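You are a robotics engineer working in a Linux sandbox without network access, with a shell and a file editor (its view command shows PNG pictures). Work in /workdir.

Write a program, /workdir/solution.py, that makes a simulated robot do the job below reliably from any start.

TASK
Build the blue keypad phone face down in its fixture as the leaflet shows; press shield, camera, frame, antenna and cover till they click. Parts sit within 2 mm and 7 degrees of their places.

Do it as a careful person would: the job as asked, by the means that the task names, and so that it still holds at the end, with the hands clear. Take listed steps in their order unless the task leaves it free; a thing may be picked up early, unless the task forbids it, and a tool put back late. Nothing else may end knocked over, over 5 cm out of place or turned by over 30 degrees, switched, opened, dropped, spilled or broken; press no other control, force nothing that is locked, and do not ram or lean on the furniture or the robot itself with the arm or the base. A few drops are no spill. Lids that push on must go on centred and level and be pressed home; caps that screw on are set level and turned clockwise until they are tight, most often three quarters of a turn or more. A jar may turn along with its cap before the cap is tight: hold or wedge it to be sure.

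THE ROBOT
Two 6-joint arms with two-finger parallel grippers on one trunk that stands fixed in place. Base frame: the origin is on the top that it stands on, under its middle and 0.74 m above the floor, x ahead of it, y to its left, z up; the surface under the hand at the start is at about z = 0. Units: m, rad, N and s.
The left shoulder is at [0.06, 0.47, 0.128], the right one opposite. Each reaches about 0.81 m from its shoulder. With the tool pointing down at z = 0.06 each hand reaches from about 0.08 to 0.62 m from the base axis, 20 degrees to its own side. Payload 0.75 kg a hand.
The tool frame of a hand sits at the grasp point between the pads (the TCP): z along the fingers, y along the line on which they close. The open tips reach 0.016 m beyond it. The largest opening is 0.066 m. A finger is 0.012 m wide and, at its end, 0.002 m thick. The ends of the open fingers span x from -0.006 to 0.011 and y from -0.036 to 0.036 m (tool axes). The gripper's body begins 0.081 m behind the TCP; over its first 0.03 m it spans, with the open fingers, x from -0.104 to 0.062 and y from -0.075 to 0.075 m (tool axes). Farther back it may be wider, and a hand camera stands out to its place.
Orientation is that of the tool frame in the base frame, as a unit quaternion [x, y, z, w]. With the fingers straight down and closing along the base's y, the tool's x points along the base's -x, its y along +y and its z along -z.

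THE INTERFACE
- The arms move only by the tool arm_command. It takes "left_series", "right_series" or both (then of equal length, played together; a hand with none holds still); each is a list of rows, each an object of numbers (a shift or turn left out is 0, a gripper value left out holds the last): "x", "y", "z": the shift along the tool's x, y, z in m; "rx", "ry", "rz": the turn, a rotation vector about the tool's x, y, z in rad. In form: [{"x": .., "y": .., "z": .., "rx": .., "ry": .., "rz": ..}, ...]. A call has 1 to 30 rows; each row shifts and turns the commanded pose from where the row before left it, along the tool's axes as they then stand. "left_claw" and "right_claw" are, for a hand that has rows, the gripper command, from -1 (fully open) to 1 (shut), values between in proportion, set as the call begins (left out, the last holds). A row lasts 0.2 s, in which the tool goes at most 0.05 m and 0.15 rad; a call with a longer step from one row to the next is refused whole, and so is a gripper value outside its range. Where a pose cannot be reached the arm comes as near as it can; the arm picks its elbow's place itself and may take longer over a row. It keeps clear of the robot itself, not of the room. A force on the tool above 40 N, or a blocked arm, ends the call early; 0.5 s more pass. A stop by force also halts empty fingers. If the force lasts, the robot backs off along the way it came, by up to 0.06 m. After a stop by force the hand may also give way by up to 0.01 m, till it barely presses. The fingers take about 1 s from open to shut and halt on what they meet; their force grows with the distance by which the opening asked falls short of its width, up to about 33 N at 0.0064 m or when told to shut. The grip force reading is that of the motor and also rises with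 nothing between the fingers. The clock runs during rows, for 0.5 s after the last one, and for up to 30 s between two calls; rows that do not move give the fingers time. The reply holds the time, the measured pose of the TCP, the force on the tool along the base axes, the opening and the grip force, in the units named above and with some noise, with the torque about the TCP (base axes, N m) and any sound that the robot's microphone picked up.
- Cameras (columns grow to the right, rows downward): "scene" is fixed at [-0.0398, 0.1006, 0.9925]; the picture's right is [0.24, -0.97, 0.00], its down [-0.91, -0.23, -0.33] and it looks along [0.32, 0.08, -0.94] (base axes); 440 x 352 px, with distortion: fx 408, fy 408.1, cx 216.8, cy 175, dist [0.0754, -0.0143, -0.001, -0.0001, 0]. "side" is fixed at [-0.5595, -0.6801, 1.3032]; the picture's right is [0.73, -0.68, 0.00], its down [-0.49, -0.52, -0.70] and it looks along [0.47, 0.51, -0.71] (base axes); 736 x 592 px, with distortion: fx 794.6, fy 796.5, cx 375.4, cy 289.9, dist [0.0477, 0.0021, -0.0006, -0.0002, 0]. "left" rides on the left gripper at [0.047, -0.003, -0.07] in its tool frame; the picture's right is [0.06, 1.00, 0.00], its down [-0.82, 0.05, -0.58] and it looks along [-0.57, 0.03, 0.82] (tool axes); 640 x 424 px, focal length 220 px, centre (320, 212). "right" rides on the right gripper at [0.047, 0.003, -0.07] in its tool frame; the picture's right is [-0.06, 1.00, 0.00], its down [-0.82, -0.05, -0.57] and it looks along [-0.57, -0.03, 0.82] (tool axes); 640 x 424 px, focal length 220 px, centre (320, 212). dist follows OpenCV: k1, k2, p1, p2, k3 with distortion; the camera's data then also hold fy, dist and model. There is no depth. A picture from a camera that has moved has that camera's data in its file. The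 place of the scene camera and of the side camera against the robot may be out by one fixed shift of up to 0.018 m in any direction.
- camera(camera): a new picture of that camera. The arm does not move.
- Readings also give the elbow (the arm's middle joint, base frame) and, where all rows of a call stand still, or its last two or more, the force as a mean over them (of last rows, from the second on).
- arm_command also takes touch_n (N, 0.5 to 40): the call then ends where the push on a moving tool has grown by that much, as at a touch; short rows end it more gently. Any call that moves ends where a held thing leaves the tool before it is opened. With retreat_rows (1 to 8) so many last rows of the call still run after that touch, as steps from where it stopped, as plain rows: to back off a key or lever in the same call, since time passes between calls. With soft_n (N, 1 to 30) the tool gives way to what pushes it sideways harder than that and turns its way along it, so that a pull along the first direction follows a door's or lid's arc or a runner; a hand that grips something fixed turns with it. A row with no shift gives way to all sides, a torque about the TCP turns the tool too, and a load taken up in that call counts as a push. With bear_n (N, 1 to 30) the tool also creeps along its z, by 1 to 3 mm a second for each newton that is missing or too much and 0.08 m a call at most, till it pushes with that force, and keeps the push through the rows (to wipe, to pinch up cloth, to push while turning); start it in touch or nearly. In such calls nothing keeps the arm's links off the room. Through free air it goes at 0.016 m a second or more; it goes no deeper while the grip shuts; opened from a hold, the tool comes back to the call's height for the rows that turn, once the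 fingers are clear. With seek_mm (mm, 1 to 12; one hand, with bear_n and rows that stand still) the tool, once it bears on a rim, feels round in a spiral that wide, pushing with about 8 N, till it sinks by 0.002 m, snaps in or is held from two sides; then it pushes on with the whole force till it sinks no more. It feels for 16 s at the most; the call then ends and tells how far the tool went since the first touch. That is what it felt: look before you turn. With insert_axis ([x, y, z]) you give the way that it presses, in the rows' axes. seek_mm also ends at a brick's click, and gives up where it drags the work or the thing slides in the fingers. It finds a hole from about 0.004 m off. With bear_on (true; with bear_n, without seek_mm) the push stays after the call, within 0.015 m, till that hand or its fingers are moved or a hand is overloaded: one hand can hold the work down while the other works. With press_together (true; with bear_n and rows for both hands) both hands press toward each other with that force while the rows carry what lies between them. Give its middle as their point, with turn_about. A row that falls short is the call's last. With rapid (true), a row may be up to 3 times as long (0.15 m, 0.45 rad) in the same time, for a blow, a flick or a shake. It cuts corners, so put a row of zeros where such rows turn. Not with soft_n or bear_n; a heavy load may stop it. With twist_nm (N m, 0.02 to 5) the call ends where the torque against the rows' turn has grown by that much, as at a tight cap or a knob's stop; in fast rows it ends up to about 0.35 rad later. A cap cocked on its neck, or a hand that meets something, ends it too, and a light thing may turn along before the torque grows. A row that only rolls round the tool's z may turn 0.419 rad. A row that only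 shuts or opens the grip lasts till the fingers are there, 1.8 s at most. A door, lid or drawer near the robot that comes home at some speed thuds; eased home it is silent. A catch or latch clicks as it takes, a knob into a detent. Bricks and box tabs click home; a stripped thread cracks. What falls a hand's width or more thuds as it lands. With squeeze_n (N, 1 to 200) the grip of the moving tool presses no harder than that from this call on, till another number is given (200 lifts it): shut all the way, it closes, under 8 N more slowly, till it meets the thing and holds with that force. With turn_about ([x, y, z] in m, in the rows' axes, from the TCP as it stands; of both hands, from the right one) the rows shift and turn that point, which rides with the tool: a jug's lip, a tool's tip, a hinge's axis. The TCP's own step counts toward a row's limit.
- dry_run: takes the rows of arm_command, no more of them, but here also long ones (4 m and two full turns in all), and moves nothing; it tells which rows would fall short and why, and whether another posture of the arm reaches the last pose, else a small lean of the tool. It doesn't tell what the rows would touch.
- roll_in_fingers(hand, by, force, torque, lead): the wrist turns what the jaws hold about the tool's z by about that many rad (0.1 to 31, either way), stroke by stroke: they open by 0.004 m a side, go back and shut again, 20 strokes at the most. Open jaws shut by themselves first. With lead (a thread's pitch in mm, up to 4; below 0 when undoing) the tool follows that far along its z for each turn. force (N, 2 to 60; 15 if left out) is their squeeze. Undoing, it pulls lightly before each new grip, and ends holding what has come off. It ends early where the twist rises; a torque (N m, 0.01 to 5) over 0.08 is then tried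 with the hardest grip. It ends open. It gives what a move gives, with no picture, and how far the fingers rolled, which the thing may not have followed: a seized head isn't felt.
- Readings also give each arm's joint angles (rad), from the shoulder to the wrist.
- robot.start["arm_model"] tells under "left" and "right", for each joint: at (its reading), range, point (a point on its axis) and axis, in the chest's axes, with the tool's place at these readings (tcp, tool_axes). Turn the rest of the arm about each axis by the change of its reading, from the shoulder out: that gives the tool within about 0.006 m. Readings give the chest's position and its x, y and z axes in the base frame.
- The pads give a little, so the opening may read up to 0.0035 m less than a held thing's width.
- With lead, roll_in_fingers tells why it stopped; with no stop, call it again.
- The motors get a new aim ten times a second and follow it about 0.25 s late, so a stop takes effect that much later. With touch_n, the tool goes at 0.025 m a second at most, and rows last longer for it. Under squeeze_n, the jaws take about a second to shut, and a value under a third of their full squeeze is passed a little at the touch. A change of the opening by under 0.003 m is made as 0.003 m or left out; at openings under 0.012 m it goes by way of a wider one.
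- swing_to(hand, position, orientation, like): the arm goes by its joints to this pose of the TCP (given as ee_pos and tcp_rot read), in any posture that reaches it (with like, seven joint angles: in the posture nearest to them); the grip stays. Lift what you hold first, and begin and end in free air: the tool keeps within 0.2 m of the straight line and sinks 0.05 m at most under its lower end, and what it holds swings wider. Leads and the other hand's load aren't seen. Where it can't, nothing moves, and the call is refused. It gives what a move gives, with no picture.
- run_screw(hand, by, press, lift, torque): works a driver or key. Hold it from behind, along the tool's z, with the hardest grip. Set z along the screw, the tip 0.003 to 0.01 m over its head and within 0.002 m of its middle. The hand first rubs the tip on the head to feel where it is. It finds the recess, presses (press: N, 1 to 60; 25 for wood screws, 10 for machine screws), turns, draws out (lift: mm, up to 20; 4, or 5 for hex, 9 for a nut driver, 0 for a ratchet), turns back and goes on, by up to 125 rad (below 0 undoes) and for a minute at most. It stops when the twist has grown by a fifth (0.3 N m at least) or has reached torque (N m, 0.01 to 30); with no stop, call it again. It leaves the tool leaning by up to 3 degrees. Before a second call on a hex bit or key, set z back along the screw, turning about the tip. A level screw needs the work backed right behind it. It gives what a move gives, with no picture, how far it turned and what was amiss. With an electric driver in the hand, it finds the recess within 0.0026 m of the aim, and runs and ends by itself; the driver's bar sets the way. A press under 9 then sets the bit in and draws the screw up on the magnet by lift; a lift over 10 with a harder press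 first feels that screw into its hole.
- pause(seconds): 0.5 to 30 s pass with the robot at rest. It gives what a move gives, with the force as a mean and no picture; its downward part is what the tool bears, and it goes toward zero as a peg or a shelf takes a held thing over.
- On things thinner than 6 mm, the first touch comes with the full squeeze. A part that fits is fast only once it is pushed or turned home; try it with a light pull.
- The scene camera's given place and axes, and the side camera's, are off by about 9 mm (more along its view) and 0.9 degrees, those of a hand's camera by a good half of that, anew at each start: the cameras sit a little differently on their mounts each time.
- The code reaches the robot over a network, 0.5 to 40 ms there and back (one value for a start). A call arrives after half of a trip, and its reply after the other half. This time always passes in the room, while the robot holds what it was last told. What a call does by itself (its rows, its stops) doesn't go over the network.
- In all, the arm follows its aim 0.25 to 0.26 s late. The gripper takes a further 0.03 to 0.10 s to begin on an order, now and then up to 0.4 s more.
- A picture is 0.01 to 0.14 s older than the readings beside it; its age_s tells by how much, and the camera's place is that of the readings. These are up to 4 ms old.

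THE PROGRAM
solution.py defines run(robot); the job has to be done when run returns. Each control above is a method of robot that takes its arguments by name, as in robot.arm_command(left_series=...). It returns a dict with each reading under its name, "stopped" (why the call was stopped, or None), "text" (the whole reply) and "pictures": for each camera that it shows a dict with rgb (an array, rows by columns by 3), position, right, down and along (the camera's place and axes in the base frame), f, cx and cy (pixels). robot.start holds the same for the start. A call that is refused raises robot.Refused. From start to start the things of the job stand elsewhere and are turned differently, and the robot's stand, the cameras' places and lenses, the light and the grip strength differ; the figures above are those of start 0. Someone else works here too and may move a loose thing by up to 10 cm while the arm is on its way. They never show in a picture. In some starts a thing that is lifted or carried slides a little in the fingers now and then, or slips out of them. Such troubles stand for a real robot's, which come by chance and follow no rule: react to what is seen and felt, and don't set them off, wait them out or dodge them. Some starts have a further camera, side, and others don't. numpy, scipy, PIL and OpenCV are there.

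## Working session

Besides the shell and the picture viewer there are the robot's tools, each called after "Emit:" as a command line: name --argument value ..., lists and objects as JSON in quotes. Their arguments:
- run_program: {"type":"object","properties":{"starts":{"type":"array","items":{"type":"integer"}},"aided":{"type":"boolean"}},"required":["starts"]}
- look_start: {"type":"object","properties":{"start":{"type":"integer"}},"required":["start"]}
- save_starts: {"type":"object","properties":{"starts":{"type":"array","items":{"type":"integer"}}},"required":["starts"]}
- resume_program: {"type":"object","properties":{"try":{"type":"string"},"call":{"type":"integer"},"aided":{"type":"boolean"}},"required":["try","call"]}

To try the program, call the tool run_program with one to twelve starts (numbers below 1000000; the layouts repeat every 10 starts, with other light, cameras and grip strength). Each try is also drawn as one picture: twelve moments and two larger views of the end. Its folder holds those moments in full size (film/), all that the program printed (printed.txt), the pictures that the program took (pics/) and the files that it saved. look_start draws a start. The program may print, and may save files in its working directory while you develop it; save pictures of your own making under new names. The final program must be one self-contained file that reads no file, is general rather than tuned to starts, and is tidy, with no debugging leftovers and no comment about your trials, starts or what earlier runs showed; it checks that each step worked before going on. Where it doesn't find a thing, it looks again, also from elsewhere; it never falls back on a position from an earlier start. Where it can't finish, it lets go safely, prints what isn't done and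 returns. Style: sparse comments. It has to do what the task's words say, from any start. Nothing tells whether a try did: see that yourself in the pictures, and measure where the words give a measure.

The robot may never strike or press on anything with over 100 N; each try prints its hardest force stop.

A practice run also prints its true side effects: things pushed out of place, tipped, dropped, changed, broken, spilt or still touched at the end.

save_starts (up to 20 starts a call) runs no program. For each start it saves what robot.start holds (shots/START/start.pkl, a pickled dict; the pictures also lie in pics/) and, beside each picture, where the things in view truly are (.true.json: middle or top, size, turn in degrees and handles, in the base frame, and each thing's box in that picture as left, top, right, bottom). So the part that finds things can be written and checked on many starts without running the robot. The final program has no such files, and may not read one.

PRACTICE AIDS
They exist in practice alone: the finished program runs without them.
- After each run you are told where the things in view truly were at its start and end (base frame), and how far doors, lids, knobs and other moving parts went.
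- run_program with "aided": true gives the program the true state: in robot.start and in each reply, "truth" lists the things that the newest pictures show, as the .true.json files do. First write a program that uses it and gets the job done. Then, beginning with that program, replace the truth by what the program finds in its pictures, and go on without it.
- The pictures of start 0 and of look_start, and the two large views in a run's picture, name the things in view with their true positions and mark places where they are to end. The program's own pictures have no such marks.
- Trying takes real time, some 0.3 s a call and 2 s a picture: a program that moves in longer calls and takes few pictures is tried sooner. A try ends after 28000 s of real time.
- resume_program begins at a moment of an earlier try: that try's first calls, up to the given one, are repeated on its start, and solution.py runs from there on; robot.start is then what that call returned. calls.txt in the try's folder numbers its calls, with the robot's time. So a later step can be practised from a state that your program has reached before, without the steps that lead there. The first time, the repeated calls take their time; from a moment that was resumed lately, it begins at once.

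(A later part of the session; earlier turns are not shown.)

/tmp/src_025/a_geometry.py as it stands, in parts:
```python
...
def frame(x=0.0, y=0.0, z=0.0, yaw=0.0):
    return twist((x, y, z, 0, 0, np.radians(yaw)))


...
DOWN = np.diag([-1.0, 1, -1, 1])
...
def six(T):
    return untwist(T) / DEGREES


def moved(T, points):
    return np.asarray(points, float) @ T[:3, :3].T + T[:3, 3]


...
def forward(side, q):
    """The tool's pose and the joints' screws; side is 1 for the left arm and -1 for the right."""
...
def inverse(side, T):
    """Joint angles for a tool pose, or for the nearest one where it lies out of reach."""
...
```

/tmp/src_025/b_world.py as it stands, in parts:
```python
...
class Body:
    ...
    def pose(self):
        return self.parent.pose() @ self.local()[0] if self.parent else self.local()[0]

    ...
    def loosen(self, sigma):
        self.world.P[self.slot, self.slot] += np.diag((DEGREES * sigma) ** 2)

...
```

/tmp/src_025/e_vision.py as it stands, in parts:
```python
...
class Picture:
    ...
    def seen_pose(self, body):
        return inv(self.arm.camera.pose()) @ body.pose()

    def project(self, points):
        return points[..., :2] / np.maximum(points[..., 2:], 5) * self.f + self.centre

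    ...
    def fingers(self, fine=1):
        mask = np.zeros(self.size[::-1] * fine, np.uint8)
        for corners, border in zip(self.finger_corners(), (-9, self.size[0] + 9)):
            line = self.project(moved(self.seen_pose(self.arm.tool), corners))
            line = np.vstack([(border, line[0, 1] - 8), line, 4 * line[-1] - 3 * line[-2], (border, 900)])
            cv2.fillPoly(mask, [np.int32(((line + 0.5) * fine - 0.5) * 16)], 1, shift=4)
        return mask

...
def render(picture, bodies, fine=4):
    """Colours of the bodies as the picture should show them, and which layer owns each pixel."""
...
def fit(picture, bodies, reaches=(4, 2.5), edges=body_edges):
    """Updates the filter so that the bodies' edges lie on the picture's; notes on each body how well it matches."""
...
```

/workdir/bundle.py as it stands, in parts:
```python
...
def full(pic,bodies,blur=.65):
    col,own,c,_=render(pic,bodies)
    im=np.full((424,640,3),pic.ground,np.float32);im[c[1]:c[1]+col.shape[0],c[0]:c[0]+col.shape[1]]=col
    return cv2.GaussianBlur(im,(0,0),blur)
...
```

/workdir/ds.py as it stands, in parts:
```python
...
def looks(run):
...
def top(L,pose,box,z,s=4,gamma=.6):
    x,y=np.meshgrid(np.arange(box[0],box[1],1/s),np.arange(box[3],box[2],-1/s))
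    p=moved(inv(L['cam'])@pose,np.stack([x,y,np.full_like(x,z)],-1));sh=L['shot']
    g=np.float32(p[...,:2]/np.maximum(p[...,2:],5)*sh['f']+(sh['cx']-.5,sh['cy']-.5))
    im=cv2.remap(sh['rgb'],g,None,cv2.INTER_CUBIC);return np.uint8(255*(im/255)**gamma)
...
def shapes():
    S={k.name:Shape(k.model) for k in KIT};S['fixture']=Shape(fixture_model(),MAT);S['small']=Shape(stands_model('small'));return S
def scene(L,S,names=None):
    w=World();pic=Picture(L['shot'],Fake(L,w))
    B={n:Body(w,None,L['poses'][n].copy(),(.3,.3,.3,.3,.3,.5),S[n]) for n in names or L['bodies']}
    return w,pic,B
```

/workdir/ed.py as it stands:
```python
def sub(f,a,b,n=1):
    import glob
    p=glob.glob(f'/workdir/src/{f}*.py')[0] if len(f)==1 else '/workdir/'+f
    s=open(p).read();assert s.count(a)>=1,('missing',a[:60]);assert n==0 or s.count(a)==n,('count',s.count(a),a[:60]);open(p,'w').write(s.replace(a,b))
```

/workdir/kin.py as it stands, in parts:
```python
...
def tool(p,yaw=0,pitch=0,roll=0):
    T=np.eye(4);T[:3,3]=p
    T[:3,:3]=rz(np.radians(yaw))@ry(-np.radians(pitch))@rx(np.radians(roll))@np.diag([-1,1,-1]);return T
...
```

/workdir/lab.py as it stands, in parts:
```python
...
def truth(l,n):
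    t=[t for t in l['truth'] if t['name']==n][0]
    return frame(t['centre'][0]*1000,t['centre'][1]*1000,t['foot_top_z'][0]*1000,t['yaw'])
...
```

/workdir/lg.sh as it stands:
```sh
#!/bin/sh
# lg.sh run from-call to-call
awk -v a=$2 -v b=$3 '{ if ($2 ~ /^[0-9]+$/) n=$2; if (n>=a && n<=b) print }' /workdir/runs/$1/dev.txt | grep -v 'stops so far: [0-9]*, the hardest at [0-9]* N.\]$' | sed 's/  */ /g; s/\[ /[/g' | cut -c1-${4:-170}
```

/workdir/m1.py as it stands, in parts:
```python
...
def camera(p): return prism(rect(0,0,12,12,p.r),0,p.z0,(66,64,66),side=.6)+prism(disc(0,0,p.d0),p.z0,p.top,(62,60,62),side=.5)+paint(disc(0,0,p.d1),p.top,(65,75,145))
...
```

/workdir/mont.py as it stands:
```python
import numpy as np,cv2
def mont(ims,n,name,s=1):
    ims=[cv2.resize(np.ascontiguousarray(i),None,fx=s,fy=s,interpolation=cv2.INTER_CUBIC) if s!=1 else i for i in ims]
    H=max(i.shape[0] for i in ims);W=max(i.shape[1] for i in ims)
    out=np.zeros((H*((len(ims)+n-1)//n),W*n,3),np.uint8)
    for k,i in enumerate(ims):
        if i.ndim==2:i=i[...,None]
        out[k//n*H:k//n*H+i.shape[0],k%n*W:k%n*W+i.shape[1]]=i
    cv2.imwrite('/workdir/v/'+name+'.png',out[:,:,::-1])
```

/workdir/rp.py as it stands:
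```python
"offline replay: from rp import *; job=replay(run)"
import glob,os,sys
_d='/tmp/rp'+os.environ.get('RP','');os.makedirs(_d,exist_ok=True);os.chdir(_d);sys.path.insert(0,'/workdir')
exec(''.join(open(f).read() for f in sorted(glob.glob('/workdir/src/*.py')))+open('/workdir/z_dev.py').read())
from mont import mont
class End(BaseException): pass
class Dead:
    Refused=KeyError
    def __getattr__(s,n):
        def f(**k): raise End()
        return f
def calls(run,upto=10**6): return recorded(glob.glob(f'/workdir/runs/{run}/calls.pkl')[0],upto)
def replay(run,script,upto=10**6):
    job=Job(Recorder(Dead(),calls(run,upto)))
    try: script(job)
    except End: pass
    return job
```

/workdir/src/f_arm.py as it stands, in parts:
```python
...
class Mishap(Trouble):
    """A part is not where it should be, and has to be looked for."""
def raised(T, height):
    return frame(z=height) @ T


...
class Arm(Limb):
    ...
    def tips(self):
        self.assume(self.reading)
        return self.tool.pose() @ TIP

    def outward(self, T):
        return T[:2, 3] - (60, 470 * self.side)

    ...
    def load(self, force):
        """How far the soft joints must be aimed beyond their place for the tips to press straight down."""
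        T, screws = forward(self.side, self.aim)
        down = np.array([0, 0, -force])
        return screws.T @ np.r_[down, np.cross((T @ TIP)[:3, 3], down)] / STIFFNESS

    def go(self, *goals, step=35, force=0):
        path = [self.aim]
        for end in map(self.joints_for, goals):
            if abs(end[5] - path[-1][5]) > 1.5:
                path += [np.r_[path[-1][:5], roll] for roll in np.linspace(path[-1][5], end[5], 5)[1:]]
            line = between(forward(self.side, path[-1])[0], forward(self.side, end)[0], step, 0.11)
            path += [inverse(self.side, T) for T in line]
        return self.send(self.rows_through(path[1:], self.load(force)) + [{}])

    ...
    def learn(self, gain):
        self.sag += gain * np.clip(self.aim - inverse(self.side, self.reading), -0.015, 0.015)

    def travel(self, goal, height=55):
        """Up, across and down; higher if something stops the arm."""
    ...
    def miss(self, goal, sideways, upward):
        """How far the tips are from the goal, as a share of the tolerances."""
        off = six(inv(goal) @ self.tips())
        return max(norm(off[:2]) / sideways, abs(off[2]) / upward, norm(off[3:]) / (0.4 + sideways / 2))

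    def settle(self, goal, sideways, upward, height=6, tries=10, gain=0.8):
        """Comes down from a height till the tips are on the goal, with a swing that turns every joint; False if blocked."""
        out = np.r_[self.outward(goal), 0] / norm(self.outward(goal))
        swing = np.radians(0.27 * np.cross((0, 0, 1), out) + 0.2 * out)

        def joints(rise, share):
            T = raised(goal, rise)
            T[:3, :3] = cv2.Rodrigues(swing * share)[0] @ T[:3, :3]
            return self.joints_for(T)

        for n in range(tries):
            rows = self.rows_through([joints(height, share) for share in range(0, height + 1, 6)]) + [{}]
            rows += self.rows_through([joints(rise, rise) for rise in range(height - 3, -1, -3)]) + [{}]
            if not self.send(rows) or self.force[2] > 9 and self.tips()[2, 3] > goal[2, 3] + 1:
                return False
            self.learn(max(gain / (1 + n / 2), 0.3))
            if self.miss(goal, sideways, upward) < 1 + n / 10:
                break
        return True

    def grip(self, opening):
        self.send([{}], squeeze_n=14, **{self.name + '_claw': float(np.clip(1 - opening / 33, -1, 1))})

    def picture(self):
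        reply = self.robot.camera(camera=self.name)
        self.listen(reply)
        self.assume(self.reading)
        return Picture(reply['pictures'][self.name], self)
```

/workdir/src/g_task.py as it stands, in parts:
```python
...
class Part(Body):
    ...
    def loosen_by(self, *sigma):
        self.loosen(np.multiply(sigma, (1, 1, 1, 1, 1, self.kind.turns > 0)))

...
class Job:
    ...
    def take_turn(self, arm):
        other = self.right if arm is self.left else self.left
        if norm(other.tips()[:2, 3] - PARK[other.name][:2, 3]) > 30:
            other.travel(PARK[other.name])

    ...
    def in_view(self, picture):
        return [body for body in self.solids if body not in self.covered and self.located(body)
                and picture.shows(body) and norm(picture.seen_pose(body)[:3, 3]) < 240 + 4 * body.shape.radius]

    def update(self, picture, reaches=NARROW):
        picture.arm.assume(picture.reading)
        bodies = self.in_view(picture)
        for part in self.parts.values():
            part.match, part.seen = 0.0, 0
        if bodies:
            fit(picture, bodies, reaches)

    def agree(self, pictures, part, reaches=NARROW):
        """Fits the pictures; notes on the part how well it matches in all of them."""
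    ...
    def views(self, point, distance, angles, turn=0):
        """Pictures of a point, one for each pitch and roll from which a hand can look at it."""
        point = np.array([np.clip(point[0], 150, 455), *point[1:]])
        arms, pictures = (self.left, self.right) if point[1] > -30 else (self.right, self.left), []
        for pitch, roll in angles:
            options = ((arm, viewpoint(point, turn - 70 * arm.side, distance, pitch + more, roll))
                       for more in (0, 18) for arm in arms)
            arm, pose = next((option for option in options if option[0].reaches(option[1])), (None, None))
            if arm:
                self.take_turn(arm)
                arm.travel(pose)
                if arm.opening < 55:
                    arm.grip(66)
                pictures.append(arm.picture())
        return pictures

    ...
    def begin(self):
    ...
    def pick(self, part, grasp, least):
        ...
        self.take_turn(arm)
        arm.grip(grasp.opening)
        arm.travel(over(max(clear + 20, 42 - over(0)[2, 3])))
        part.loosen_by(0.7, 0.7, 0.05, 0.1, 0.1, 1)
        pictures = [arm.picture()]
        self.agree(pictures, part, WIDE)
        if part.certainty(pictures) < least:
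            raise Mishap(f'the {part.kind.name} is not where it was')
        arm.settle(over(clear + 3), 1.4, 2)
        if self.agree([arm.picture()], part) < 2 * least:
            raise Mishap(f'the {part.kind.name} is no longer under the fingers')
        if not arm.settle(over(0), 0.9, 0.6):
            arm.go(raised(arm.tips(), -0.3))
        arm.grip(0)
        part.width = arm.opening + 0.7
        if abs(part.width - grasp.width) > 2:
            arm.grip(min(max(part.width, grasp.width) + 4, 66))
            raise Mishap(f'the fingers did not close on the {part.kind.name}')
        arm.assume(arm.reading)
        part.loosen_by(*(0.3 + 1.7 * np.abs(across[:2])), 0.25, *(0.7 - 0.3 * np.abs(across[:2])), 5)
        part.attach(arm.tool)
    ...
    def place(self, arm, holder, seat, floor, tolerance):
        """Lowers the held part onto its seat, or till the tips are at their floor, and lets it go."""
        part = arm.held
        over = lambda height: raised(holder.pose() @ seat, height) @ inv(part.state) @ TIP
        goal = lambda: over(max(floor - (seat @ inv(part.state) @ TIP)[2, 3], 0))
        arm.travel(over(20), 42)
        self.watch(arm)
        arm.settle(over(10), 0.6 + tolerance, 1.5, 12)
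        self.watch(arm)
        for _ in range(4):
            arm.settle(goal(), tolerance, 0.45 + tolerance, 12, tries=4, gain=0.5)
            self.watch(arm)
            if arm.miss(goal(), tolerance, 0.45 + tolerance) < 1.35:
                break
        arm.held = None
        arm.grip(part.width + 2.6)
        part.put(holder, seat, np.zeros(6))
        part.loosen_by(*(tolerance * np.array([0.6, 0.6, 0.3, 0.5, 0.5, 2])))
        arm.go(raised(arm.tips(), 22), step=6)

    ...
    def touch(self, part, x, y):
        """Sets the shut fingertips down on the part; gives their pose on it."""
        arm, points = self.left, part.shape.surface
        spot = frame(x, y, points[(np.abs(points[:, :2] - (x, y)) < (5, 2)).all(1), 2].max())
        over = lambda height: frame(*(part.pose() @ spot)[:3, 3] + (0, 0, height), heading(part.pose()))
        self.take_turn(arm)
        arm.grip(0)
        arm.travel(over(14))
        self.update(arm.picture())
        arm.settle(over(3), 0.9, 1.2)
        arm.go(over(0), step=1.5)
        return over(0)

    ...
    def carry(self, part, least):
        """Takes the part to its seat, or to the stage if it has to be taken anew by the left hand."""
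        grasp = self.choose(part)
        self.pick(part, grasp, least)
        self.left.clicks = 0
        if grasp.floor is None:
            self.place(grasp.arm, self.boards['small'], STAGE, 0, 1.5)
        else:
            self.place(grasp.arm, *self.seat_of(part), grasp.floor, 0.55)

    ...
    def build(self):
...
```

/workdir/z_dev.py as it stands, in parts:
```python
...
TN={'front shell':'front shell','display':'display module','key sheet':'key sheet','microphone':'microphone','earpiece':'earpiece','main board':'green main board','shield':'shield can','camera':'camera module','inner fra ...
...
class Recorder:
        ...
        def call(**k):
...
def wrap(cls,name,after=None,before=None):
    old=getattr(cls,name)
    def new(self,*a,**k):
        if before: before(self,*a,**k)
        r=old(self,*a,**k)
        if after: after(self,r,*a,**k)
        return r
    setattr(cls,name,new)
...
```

```bash
cd /workdir; cat > tl.py <<'E'
"truth timeline: tl.py run from to name..."
import sys,pickle,numpy as np
run,a,b=sys.argv[1],int(sys.argv[2]),int(sys.argv[3]);last={}
with open(f'/workdir/runs/{run}/calls.pkl','rb') as f:
    pickle.load(f)
    for i in range(1,b+1):
        try: c=pickle.load(f)
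        except EOFError: break
        o=[]
        for t in c[2].get('truth') or []:
            if any(n in t['name'] for n in sys.argv[4:]):
                s=(*[round(x*1000) for x in t['centre']],round(t['yaw']),t['tilt'])
                if s!=last.get(t['name']): o.append('%s %s'%(t['name'][:9],' '.join(map(str,s))))
                last[t['name']]=s
        if o and i>=a: print(i,' | '.join(o))
E
python tl.py 025_start10 225 400 green camera "inner frame" earpiece; python -W ignore sm.py 025_start10 '^(main|shield)'; ./lg.sh 025_start10 300 331 150 | grep -v '^ *go\|tips->'
```

```text
244 green mai 309 172 16 -90 0 | earpiece 310 111 12 -90 0
245 green mai 310 171 16 -90 0 | earpiece 311 110 12 -90 0
260 green mai 310 171 15 -90 0 | earpiece 311 110 11 -91 0
261 earpiece 311 110 11 -90 0
262 green mai 310 172 15 -90 0 | earpiece 311 110 11 -91 0
263 green mai 310 172 16 -90 0 | earpiece 310 111 12 -90 0
273 camera mo 175 -121 38 -91 0
275 camera mo 108 1 34 -88 1
277 camera mo 109 8 30 -88 1
279 camera mo 111 9 20 -88 0
280 camera mo 110 8 18 -88 0
305 camera mo 111 8 18 -88 0
306 camera mo 112 8 39 -88 0
308 camera mo 308 120 43 -89 1
310 camera mo 309 120 34 -90 1
311 camera mo 311 122 33 -90 0
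312 camera mo 309 122 32 -90 0
314 green mai 310 171 16 -90 0 | earpiece 310 110 12 -90 0 | camera mo 310 122 22 -90 1
316 camera mo 310 123 22 -90 0
329 green mai 310 172 15 -90 0 | earpiece 310 111 11 -90 0 | camera mo 310 123 20 -90 0
330 green mai 310 171 16 -90 0 | earpiece 310 110 11 -91 0 | camera mo 310 122 21 -90 1
331 earpiece 310 110 12 -91 0 | camera mo 310 122 20 -90 0
340 inner fra 379 376 32 -76 0
342 inner fra 309 173 36 -90 1
344 inner fra 311 169 31 -90 0
346 earpiece 311 110 12 -90 0 | inner fra 311 169 21 -90 1
347 green mai 310 171 15 -90 0 | inner fra 311 170 21 -90 0
349 green mai 310 171 16 -90 0 | inner fra 311 170 21 -90 1
360 earpiece 311 110 11 -90 0 | camera mo 310 123 21 -90 0
361 camera mo 310 123 21 -90 1
364 camera mo 310 123 21 -90 2
366 green mai 310 172 15 -90 0 | earpiece 311 111 11 -90 0 | camera mo 310 123 20 -90 0
373 green mai 310 172 16 -90 0 | camera mo 310 123 21 -90 0
376 camera mo 310 123 21 -90 1
379 camera mo 310 123 21 -90 0
380 green mai 310 172 15 -90 0 | camera mo 310 123 20 -90 0
387 green mai 310 172 16 -90 0 | camera mo 310 123 21 -90 0
388 camera mo 310 123 21 -90 1
390 camera mo 310 123 21 -90 2
393 camera mo 310 123 21 -90 1 | inner fra 311 169 21 -90 1
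394 green mai 310 172 15 -90 0 | camera mo 310 123 20 -90 0
== 025_start10 Not fitted: inner frame, torch, motor, ringer, battery, antenna, back cover.
END 1204 cpu 125
main b 200 | PICK 2+2 m73,73,71 g[-7.7 0.9] | PLAC 2+1 m64,67,65 r[-0.2 -0.1 2.1] F-2 | SEAT  m70,70 [-0.1 -0.1 0.2 0.1 0 0.2] T[-3.5 0.8 -0.1]
shield 225 | PICK 1+4 m62,67,75 g[0 -0.7] | PLAC 2+4 m73,73,68 r[-0.5 0.3 0.1] F-2 | SEAT  m80,80 [-0.5 -0.3 -0.1 0 0 0.3] T[-3.2 0.9 0.1] | PRES 1 m73 19N
 look 301 l stands 0.70/221 camera 0.44/60 ringer 0.85/109
 certainty 0.29
 settle 302 True 1 [-0.01 -0.52 -0.75 -0.16 0.22 -0.04] F [0.2 -6. -1.1] sag [3.99 -13.74 3.41 7.84 -7.64 3.99]
 look 303 l stands 0.68/247 camera 0.36/74 ringer 0.81/83
 settle 304 True 1 [-0.52 0.18 0.59 0.2 0.08 0.04] F [0.8 -7.1 -0.5] sag [3.06 -12.36 2.76 11.08 -9.16 1.18]
 grip 305 0 ->11.2 13.1
 look 307 l stands 0.74/180 camera 0.35/52 ringer 0.86/114
PLACE 307 t=475 ['left', 'camera']
 look 309 l fixt 0.71/225 stands 0.80/25 front 0.77/260 main b 0.37/232 shield 0.68/148 camera 0.58/48 batter 0.84/54 antenn 0.79/67
 settle 312 True 3 [0.03 -0.71 -0.31 0.15 -0.07 -0.13] F [3.3 -4.1 -0.7] sag [1.59 -10.78 5.93 4.42 -7.28 0.16]
 look 313 l fixt 0.71/230 stands 0.85/28 front 0.79/271 main b 0.36/232 shield 0.77/153 camera 0.39/46 batter 0.90/65 antenn 0.81/73
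 settle 314 True 1 [0.03 0.48 -0.33 -0.07 -0.07 0.16] F [3.2 -4.2 -1.2] sag [2.45 -11.5 6.53 3.37 -7.12 0.04]
 look 315 l fixt 0.72/222 stands 0.81/29 front 0.79/292 main b 0.30/261 shield 0.75/169 camera 0.45/44 batter 0.84/73 antenn 0.80/78
 release [-0.14 0.35 -0.3 -0.01 -0.09 0.15] F [3.2 -4.2 -1.2]
 grip 316 14.499999999999998 ->14.3 0.1
SEATED 317 t=492 ['camera']
 grip 319 66 ->65.8 0.0
 look 322 l fixt 0.64/353 stands 0.56/18 front 0.58/287 main b 0.64/204 shield 0.88/98 camera 0.55/129 batter 0.84/110 antenn 0.79/95
 look 322 l fixt 0.63/342 stands 0.58/18 front 0.58/284 main b 0.64/213 shield 0.85/100 camera 0.50/126 batter 0.85/109 antenn 0.79/93
 look 322 l fixt 0.62/356 stands 0.56/18 front 0.59/284 main b 0.65/211 shield 0.88/97 camera 0.53/130 batter 0.85/110 antenn 0.79/99
 certainty 0.35
# not seated 2.1
NUDGE 322 t=497 ['camera']
 grip 323 0 ->0.0 7.0
 look 325 l fixt 0.70/191 stands 0.82/10 front 0.74/271 main b 0.41/229 shield 0.78/134 camera 0.24/32 batter 0.77/34 antenn 0.68/30
 settle 327 True 2 [0.6 0.08 0.36 -0.15 -0.2 -0.15] F [2.6 -4.6 -1.3] sag [1.21 -13.82 7.85 1.65 -8.16 1.22]
 ! 329 None ['heard: snap']
 push 329 6 True F [0.81 -1.49 7.36] tips [313.25 123.09 25.49]
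INSTALL 331 t=514 ['inner frame']
 choose left [0. 0. 2.8 0. 0. 0. ] 56.0 66.0 0.0
PICK 331 t=514 ['left', 'inner frame']
```

```bash
cd /workdir; sed -i "s/s=(\*\[round(x\*1000) for x in t\['centre'\]\],/s=(*[round(x*1000) for x in t['centre'][:2]+t['foot_top_z']],/" tl.py; python tl.py 025_start10 205 400 "inner frame" "front sh" | tail -12; python tl.py 025_start10 205 250 green | tail; echo; grep -n "INSTALL" runs/025_start8/dev.txt | sed -n '10,14p'; python tl.py 025_start8 200 460 "inner frame" "green" "camera" | tail -32;  ./lg.sh 025_start10 345 396 130 | grep -v '^ *go'
```

```text
330 front she 310 169 8 18 -90 0
331 front she 310 170 8 18 -90 0
339 inner fra 380 377 6 17 -76 0
340 inner fra 379 376 27 38 -76 0
342 inner fra 309 173 30 42 -90 1
344 inner fra 311 169 25 37 -90 0
346 inner fra 311 169 16 27 -90 1
347 inner fra 311 170 16 27 -90 0
349 inner fra 311 170 15 27 -90 1
393 inner fra 311 169 15 27 -90 1
210 green mai 299 359 32 36 -79 0
212 green mai 309 172 29 35 -90 1
214 green mai 313 169 22 27 -90 1
215 green mai 309 171 23 28 -90 0
217 green mai 310 170 16 20 -90 0
219 green mai 310 170 14 18 -90 0
244 green mai 309 172 14 18 -90 0
245 green mai 310 171 14 18 -90 0

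340:INSTALL 217 t=328 ['main board']
378:INSTALL 241 t=361 ['shield']
458:INSTALL 294 t=439 ['camera']
536:INSTALL 350 t=522 ['inner frame']
588:INSTALL 386 t=577 ['torch']
308 camera mo 203 -36 29 40 -99 1
310 camera mo 210 -30 24 35 -99 1
311 camera mo 208 -31 23 34 -99 0
313 camera mo 208 -32 14 24 -99 0
315 camera mo 208 -32 13 24 -99 0
327 camera mo 209 -33 34 45 -99 1
329 camera mo 311 122 32 42 -90 0
331 camera mo 309 120 29 40 -90 1
332 camera mo 309 122 27 37 -90 1
334 camera mo 309 121 17 28 -90 1
335 green mai 309 171 14 18 -90 0 | camera mo 309 122 17 27 -90 1
337 camera mo 309 122 17 27 -90 0
348 camera mo 309 121 16 27 -90 1
349 camera mo 309 122 15 26 -90 0
350 camera mo 309 122 16 26 -90 0
357 inner fra 391 365 6 17 -82 0
358 inner fra 392 364 26 37 -82 0
360 inner fra 308 173 30 43 -91 1
362 inner fra 313 170 26 36 -90 0
363 inner fra 310 171 26 37 -90 0
365 green mai 310 170 14 18 -90 0 | camera mo 310 121 15 26 -90 0 | inner fra 311 170 16 27 -90 0
366 green mai 309 171 14 18 -90 0 | camera mo 309 122 16 26 -90 0 | inner fra 309 171 15 25 -90 0
367 green mai 310 170 14 18 -90 0 | camera mo 310 121 15 26 -90 0 | inner fra 311 169 16 27 -90 0
368 inner fra 311 170 16 27 -90 0
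370 camera mo 310 121 16 26 -90 0 | inner fra 311 170 14 26 -90 1
372 inner fra 311 170 14 25 -90 0
382 camera mo 310 121 15 26 -90 0
383 inner fra 311 170 14 24 -90 0
384 inner fra 310 170 14 24 -90 0
385 inner fra 310 170 13 23 -90 0
386 camera mo 310 121 16 26 -90 0
424 green mai 309 170 14 18 -90 0 | camera mo 309 121 16 26 -90 0
 look 345 l fixt 0.73/181 stands 0.88/86 front 0.76/11 inner 0.65/1219 ringer 0.87/40 batter 0.86/62 antenn 0.84/73
 tips->part [-0.2 -0. -2.64 -0.01 0.07 0.07] seat->part [0.62 0.4 10.55 0.16 0.39 0.01] open 55.3 F [3.9 -4.8 -1.7] true [-2.67 0.
 settle 347 True 2 [0.15 0.56 0.95 0.34 -0.25 -0.17] F [1.5 -3.8 1.8] sag [-0.59 -8.38 7.62 3.8 -12.09 -0.95]
 look 348 l fixt 0.66/238 stands 0.87/90 camera 0.63/27 inner 0.59/1220 ringer 0.89/42 batter 0.89/57 antenn 0.84/72
 tips->part [-0.24 -0. -2.63 -0.02 -0.03 0.07] seat->part [0.1 0.47 0.89 0.35 -0.27 -0.13] open 55.3 F [1.5 -3.8 1.8] true [-2.69 
 release [0.1 0.47 0.89 0.35 -0.27 -0.13] F [1.5 -3.8 1.8]
 grip 349 58.60000000000001 ->58.1 0.1
SEATED 350 t=541 ['inner frame']
 look 354 l fixt 0.66/175 stands 0.91/13 front 0.82/67 camera 0.28/18 inner 0.77/1342 batter 0.84/78 antenn 0.83/71
 tips->part [-10.84 -3.51 -82.98 -17.89 -3.85 -19.62] seat->part [0.06 0.56 0.61 0.38 -0.72 -0. ] open 58.1 F [2.5 -4.9 0.1] true 
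 look 354 l fixt 0.70/182 stands 0.91/13 front 0.79/68 camera 0.31/16 inner 0.76/1314 batter 0.85/78 antenn 0.83/66
 tips->part [-10.78 -3.69 -83.22 -18.01 -3.6 -19.66] seat->part [0.15 0.51 0.29 0.2 -0.49 -0. ] open 58.1 F [2.5 -4.9 0.1] true [-
 certainty 0.64
PRESS 354 t=545 ['inner frame']
 grip 355 0 ->0.0 23.0
 look 357 l fixt 0.64/184 stands 0.87/14 camera 0.29/8 inner 0.65/655 batter 0.83/29 antenn 0.76/37
 tips->part [1.79 0.86 -21.5 -0.08 -0.78 -0.46] seat->part [0.16 0.49 0.35 0.21 -0.56 0. ] open 0.0 F [-0.7 -0.7 1.2] true [-2.67 
 settle 359 True 2 [0.12 0.48 -0.35 -0.01 0.18 -0.21] F [3.6 -4.5 -0.8] sag [-1.59 -11.03 9.16 5.83 -9.44 -6.66]
 push 361 7 True F [-0.91 0.55 12.86] tips [313.37 169.28 22.7 ]
 push 362 13 True F [-0.86 0.67 17.09] tips [313.37 169.38 22.7 ]
 push 363 19 True F [-0.9 0.05 26.05] tips [313.37 169.39 22.5 ]
 push 364 25 True F [-0.22 0.02 31.67] tips [313.49 169.36 22.51]
 push 365 31 True F [0.21 0.13 36.95] tips [313.51 169.44 22.52]
 ! 366 stopped in row 3 (left hand): the force on the tool passed its limit at 46 N (the readings are from after the stop); the co
 push 366 37 False F [-0.2 0.98 43.67] tips [313.7 169.53 22.81]
 grip 368 0 ->0.0 0.0
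 look 370 l fixt 0.58/444 stands 0.90/17 front 0.22/41 camera 0.52/14 inner 0.54/418 batter 0.89/37 antenn 0.77/36
 tips->part [41.03 3.21 -21.06 -0.25 -0.38 0.64] seat->part [0.17 0.52 0.37 0.23 -0.59 -0. ] open 0.0 F [0.3 -0.9 2. ] true [-2.7 
 settle 372 True 2 [-0.03 0.14 -0.72 0.1 -0.35 0.47] F [2.6 -3.8 -0.8] sag [-1.78 -0.65 -4.07 -0.86 0.41 -1.34]
 push 374 7 True F [-0.71 -0.14 13.5 ] tips [313.57 209.44 22.17]
 push 375 13 True F [-0.93 0.74 18.78] tips [313.61 209.54 22.19]
 push 376 19 True F [0.25 0.85 25.48] tips [313.61 209.53 22.08]
 push 377 25 True F [-0.11 0.55 30.85] tips [313.58 209.52 22.07]
 push 378 31 True F [-1.88 2.4 37.08] tips [313.58 209.52 22.07]
 ! 379 stopped in row 2 (left hand): the force on the tool passed its limit at 41 N (the readings are from after the stop); the co
 push 379 37 False F [0.6 -0.8 4.9] tips [313.68 209.31 22.17]
 grip 381 0 ->0.0 0.1
 look 383 l fixt 0.69/165 stands 0.74/14 inner 0.68/730 batter 0.83/36 antenn 0.75/31
 tips->part [-33.27 -1.3 -19.86 0.06 -0.76 0.12] seat->part [0.16 0.53 0.39 0.28 -0.61 -0.02] open 0.0 F [0. -0.1 1.5] true [-2.7 
 settle 386 True 3 [0.01 0.41 -0.38 -0.32 0.17 -0.05] F [2.6 -4.8 -1.1] sag [0.87 -3.86 -0.26 1.61 -3.69 -1.22]
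 push 388 7 True F [0.42 0.29 9.67] tips [315.67 133.87 23.34]
 push 389 13 True F [-0.09 0.65 17.01] tips [315.79 133.89 23.25]
 push 390 19 True F [-0.18 0.63 22.18] tips [315.79 133.79 23.15]
 push 391 25 True F [-0.6 0.77 29.3 ] tips [315.82 133.84 23.07]
 push 392 31 True F [-0.7 1.32 32.85] tips [315.82 133.84 23.07]
 ! 393 stopped in row 4 (left hand): the force on the tool passed its limit at 40 N (the readings are from after the stop); the co
 push 393 37 False F [-0.1 0.67 39.3 ] tips [315.83 133.5 23.37]
 choose left [0. 0. 2.8 0. 0. 0. ] 56.0 66.0 0.0
PICK 394 t=600 ['left', 'inner frame']
 grip 395 66.0 ->65.5 0.0
```

```bash
cd /workdir; cat > t46.py <<'E'
from ds import *
S=shapes();ims=[]
for a in sys.argv[1:]:
    run,n=a.split(':');L=looks(run)[int(n)]
    w,pic,B=scene(L,S,['fixture','front shell','main board'])
    B['main board'].loosen((2,2,.3,.3,.3,1))
    for r in((8,5,3.5),(3.5,2.5)): fit(pic,list(B.values()),r)
    print(a,six(inv(B['front shell'].pose())@B['main board'].pose()),B['main board'].match)
    P=B['front shell'].pose()
    ims+=[top(L,P,(40,72,-30,2),7,9),top(L,P,(-72,-40,-2,30),7,9)]
mont(ims,4,'a')
E
grep -n "look" runs/025_start10/dev.txt | awk '$3>218 && $3<325 {print $3}' | uniq | tr '\n' ' '; python -W ignore t46.py 025_start10:223 025_start10:225 025_start10:251 025_start10:253 025_start10:320 025_start10:322
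```

```text
225 228 230 237 239 242 247 254 257 267 270 274 276 278 281 287 291 298 294 301 303 307 309 313 315 322 025_start10:223 [-0.11 -0.07  6.64 -0.04  0.28 -0.03] 0.60451865
025_start10:225 [-0.17 -0.09  5.98  0.61 -0.05  0.12] 0.6974271Traceback (most recent call last):
  File "/workdir/t46.py", line 4, in <module>
    run,n=a.split(':');L=looks(run)[int(n)]
                         ~~~~~~~~~~^^^^^^^^
KeyError: 251
```

```bash
cd /workdir; python -W ignore t46.py 025_start10:225 025_start10:254 025_start10:315 025_start10:322
```

```text
025_start10:225 [-0.17 -0.09  5.98  0.61 -0.05  0.12] 0.6974271
025_start10:254 [-1.86 -0.32  5.6   0.31 -0.08 -0.13] 0.59594834
025_start10:315 [-1.97 -0.24  5.19 -0.01 -0.15 -0.11] 0.25873053
025_start10:322 [-1.69 -0.32  5.71  0.38  0.27 -0.06] 0.5036936
```

View /workdir/v/a.png

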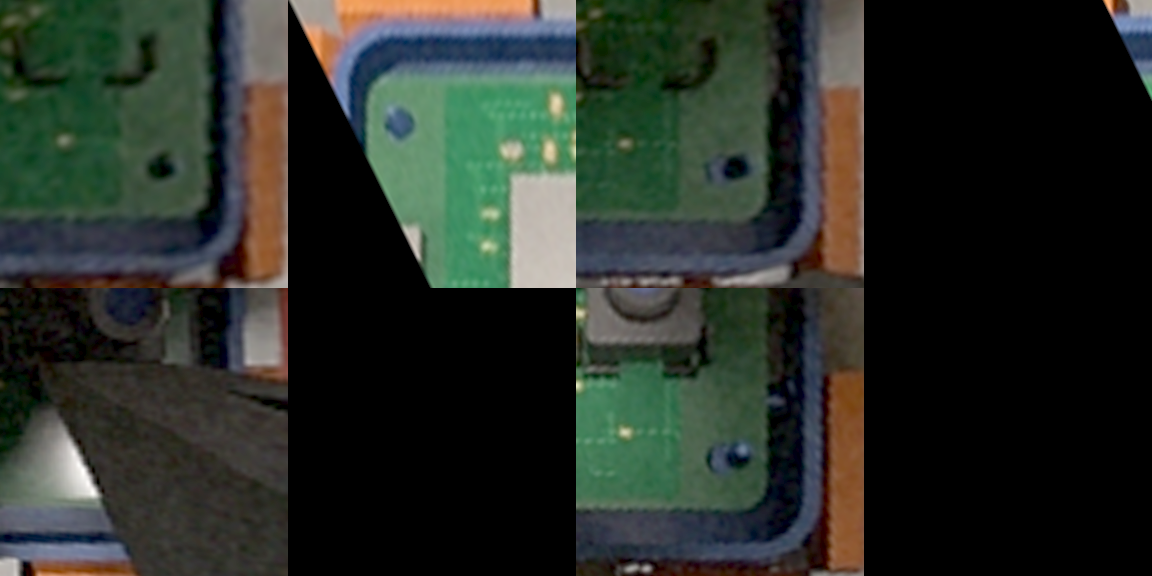

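```bash
cd /workdir; cat > crop.py <<'E'
"crop.py name part cols half run:call... : picture and rendering round a part"
from ds import *
S=shapes();name,part,cols,half=sys.argv[1],sys.argv[2],int(sys.argv[3]),float(sys.argv[4]);ims=[];D={}
for a in sys.argv[5:]:
    run,n=a.split(':')
    if run not in D: D[run]=looks(run)
    L=D[run][int(n)];w,pic,B=scene(L,S,sorted(set(L['bodies'])|{part}))
    T=pic.seen_pose(B[part]);c=moved(T,(0,0,S[part].top/2));u,v=pic.project(c);r=half*pic.f/c[2];s=75/r
    M=np.array([[s,0,75-s*u],[0,s,75-s*v]]);im=cv2.warpAffine(pic.rgb,M,(150,150),flags=cv2.INTER_CUBIC)
    big=Picture.__new__(Picture);big.__dict__=dict(pic.__dict__);big.f=pic.f*s;big.centre=pic.centre*s+M[:,2];big.size=np.array([150,150])
    col,own,k,_=render(big,list(B.values()),2);mod=np.full((150,150,3),200,np.float32);mod[k[1]:k[1]+len(col),k[0]:k[0]+col.shape[1]]=col
    mod[big.fingers()>0]=45
    o=np.uint8(255*(np.clip(np.vstack([im,mod]),0,255)/255)**.65);cv2.putText(o,a[4:].replace('start',''),(2,12),0,.4,(255,0,255),1);ims.append(o)
mont(ims,cols,name)
E
./lg.sh 025_start6 255 300 | grep "^ look" | awk '{print $2}' | uniq | tr '\n' ' '; ./lg.sh 025_start13 268 312 | grep "^ look" | awk '{print $2}' | uniq | tr '\n' ' '
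```

```text
255 257 260 262 268 275 271 278 280 284 286 289 292 299 268 271 273 275 281 288 284 291 293 299 301 304 307 
```

```bash
cd /workdir; python -W ignore crop.py a camera 9 14 025_start6:{255,262,268,275,278,280,284,286,292} 025_start13:{268,275,281,288,291,293,299,304,307}
```

```text
(no output)
```

View /workdir/v/a.png

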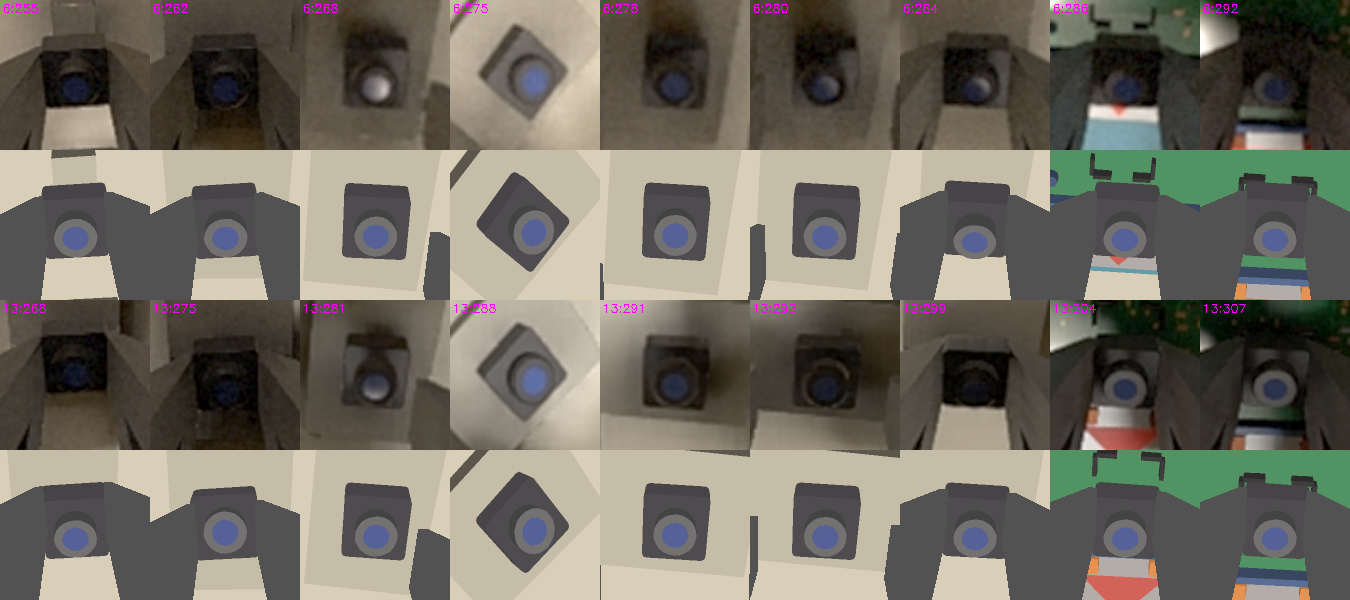

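```bash
cd /workdir; sed -i "s#sorted(glob.glob('/workdir/src/\*.py'))#sorted(glob.glob(os.environ.get('SRC','/workdir/src')+'/*.py'))#" rp.py; cp z_dev.py /tmp/z_dev_025.py
cat > t47.py <<'E'
from rp import *
out=[];oldw=Job.watch;ref={}
def watch(job,arm):
    part=arm.held
    if ref.get('n')!=id(part.kind) or job.fresh: ref.update(n=id(part.kind),state=part.state.copy(),k=0);job.fresh=False
    oldw(job,arm);pic=arm.lastpic;t=job.left.robot.truth.get(TN[part.kind.name])
    names={**{p:n for n,p in job.parts.items()},job.fixture:'fixture',job.boards['small']:'small'}
    out.append(dict(run=run,n=pic.n,k=ref['k'],name=part.kind.name,arm=arm.name,cam=arm.camera.pose(),tool=arm.tool.pose(),opening=pic.opening,ref=ref['state'],after=part.state.copy(),
      poses={n:b.pose() for b,n in names.items()},bodies=[names[b] for b in job.in_view(pic)],truth=t,shot=dict(rgb=cv2.imencode('.png',np.uint8(pic.rgb))[1],f=pic.f,cx=pic.centre[0]+.5,cy=pic.centre[1]+.5)));ref['k']+=1
Job.watch=watch
wrap(Job,'pick',before=lambda j,*a:setattr(j,'fresh',True))
for run in sys.argv[2:]:
    replay(run,lambda job:(job.begin(),job.build()),420 if run=='025_start10' else 10**6)
pickle.dump(out,open('/workdir/'+sys.argv[1],'wb'));print(len(out))
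E
(SRC=/tmp/src_024 RP=1 python -W ignore t47.py w1.pkl 024_start{1,2,6,7} ; SRC=/tmp/src_025 RP=1 python -W ignore t47.py w3.pkl 025_start10 ) > /tmp/o1 2>&1 &
SRC=/tmp/src_025 RP=2 python -W ignore t47.py w2.pkl 025_start{6,8,9,11,13} > /tmp/o2 2>&1; wait; tail -n 3 /tmp/o1 /tmp/o2
```

```text
Still running in the background as job /tmp/bash_jobs.1000/66955dc08023 (pid 7631).
```

```bash
cd /workdir; cat > /tmp/j.py <<'E'
exec(open('/workdir/src/a_geometry.py').read())
np.set_printoptions(precision=1,suppress=True,linewidth=200)
TIP = frame(3.5, 0, 15.8) @ DOWN
for r in(200,260,320,390,460,530,570):
    o=[]
    for k in(0,.14,.27,-.14,-.27):
        def q(h):
            T=frame(60+r,470,18+h,-40);out=np.array([1.,0,0]);T[:3,:3]=cv2.Rodrigues(np.radians(k*np.cross((0,0,1),out)+.2*out)*h)[0]@T[:3,:3];return inverse(1,T@inv(TIP))
        d=(q(0)-q(5))/5*1000;o.append(d[[1,2,4]])
    print(r,'elbow %.2f'%q(0)[2],*o,d[[0,3,5]])
E
python /tmp/j.py; cat /tmp/o1 /tmp/o2
```

```text
200 elbow 2.57 [ 3.   1.7 -4.8] [ 1.1  3.3 -7. ] [-0.7  4.9 -9. ] [ 4.8  0.1 -2.6] [ 6.6 -1.5 -0.5] [-3.9  4.9 -7. ]
260 elbow 2.37 [ 2.5  1.4 -4.1] [ 0.9  3.2 -6.7] [-0.6  4.9 -9.1] [ 4.1 -0.4 -1.4] [ 5.6 -2.   1.1] [-3.   4.8 -6.1]
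320 elbow 2.15 [ 2.1  1.3 -3.5] [ 0.6  3.3 -6.4] [-0.8  5.1 -9.1] [ 3.6 -0.7 -0.5] [ 4.9 -2.5  2.2] [-2.4  4.6 -5.3]
390 elbow 1.87 [ 1.7  1.2 -3. ] [ 0.3  3.5 -6.2] [-1.1  5.6 -9.2] [ 3.2 -1.1  0.2] [ 4.5 -3.1  3.2] [-2.   4.3 -4.4]
460 elbow 1.54 [ 1.4  1.2 -2.7] [-0.2  4.  -6.3] [-1.7  6.5 -9.5] [ 3.  -1.5  0.9] [ 4.5 -4.   4.2] [-1.7  4.  -3.4]
530 elbow 1.12 [ 1.   1.5 -2.6] [-1.1  5.4 -6.8] [ -3.1   9.1 -10.7] [ 3.1 -2.3  1.6] [ 5.  -5.8  5.4] [-1.4  3.7 -2.5]
570 elbow 0.76 [ 0.5  2.3 -2.8] [-2.8  8.7 -8.4] [ -6.2  15.1 -13.7] [ 3.7 -3.9  2.5] [ 6.6 -9.3  7.4] [-1.3  3.6 -1.8]
```

```bash
cd /workdir; grep -h "choose" runs/02[45]*/dev.txt | awk '{gsub(/[\[\]]/," "); print $2, $6,$7}' | sort | uniq -c; python - <<'E'
import sys; sys.path.insert(0,'/workdir')
from ed import sub
p='/workdir/src/f_arm.py';s=open(p).read()
i=s.index('    def settle(self');j=s.index('    def grip(self')
s=s[:i]+'''    def swung(self, goal, rise):
        """A pose on the way down to the goal; the way swings, so that each joint keeps turning in one direction."""
        reach = norm(self.outward(goal))
        out, T = np.r_[self.outward(goal), 0] / reach, raised(goal, rise)
        swing = np.interp(reach, (460, 570), (0.27, 0.1)) * np.cross((0, 0, 1), out) + 0.2 * out
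        T[:3, :3] = cv2.Rodrigues(np.radians(swing * rise))[0] @ T[:3, :3]
        return T

    def approach(self, goal, low, look, sideways, upward):
        """Comes down onto goal() in steps that correct the aim, with a look from low above it; False if the tips are blocked."""
        for n in range(5):
            self.go(raised(goal(), low + 11), self.swung(goal(), low + 11), self.swung(goal(), low + 5), step=3)
            self.learn(0.9)
            self.go(self.swung(goal(), low), step=3)
            self.learn(0.8)
            look()
            if n < 3 and self.miss(self.swung(goal(), low), sideways + 0.8, upward + 1) > 1:
                continue
            if not self.go(goal(), step=2.6) or self.force[2] > 9 and self.tips()[2, 3] > goal()[2, 3] + 1:
                return False
            if self.miss(goal(), sideways, upward) < 1 + n / 6:
                break
        return True

'''+s[j:]
open(p,'w').write(s)
sub('f',"forward(self.side, end)[0], step, 0.11)","forward(self.side, end)[0], step, min(0.02 + step / 200, 0.11))")
sub('g',"""        arm.settle(over(clear + 3), 1.4, 2)
        if self.agree([arm.picture()], part) < 2 * least:
            raise Mishap(f'the {part.kind.name} is no longer under the fingers')
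        if not arm.settle(over(0), 0.9, 0.6):
""","""        if not arm.approach(lambda: over(0), clear + 2, look, 0.9, 0.6):
""")
sub('g',"""        self.take_turn(arm)
        arm.grip(grasp.opening)
""","""
        def look():
            if self.agree([arm.picture()], part) < 1.5 * least:
                raise Mishap(f'the {part.kind.name} is no longer under the fingers')

        self.take_turn(arm)
        arm.grip(grasp.opening)
""")
p='/workdir/src/g_task.py';s=open(p).read()
i=s.index('        arm.settle(over(10)');j=s.index('        arm.held = None\n        arm.grip(part.width')
s=s[:i]+"        arm.approach(goal, 5, lambda: self.watch(arm), tolerance, 0.3 + tolerance)\n"+s[j:]
open(p,'w').write(s)
sub('g',"""        arm.travel(over(14))
        self.update(arm.picture())
        arm.settle(over(3), 0.9, 1.2)
        arm.go(over(0), step=1.5)
""","""        arm.travel(over(16))
        arm.approach(lambda: over(0), 5, lambda: self.update(arm.picture()), 1.2, 2)
""")
sub('g',"grasp.floor, 0.55)","grasp.floor, 0.75)")
sub('g',"part.loosen_by(*(tolerance * np.array([0.6, 0.6, 0.3, 0.5, 0.5, 2])))","part.loosen_by(*(tolerance * np.array([0.5, 0.5, 0.2, 0.3, 0.3, 1.5])))")
E
cat /tmp/o1 /tmp/o2
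```

```text
    162 left 0. 0.
     58 right 0. 0.
```

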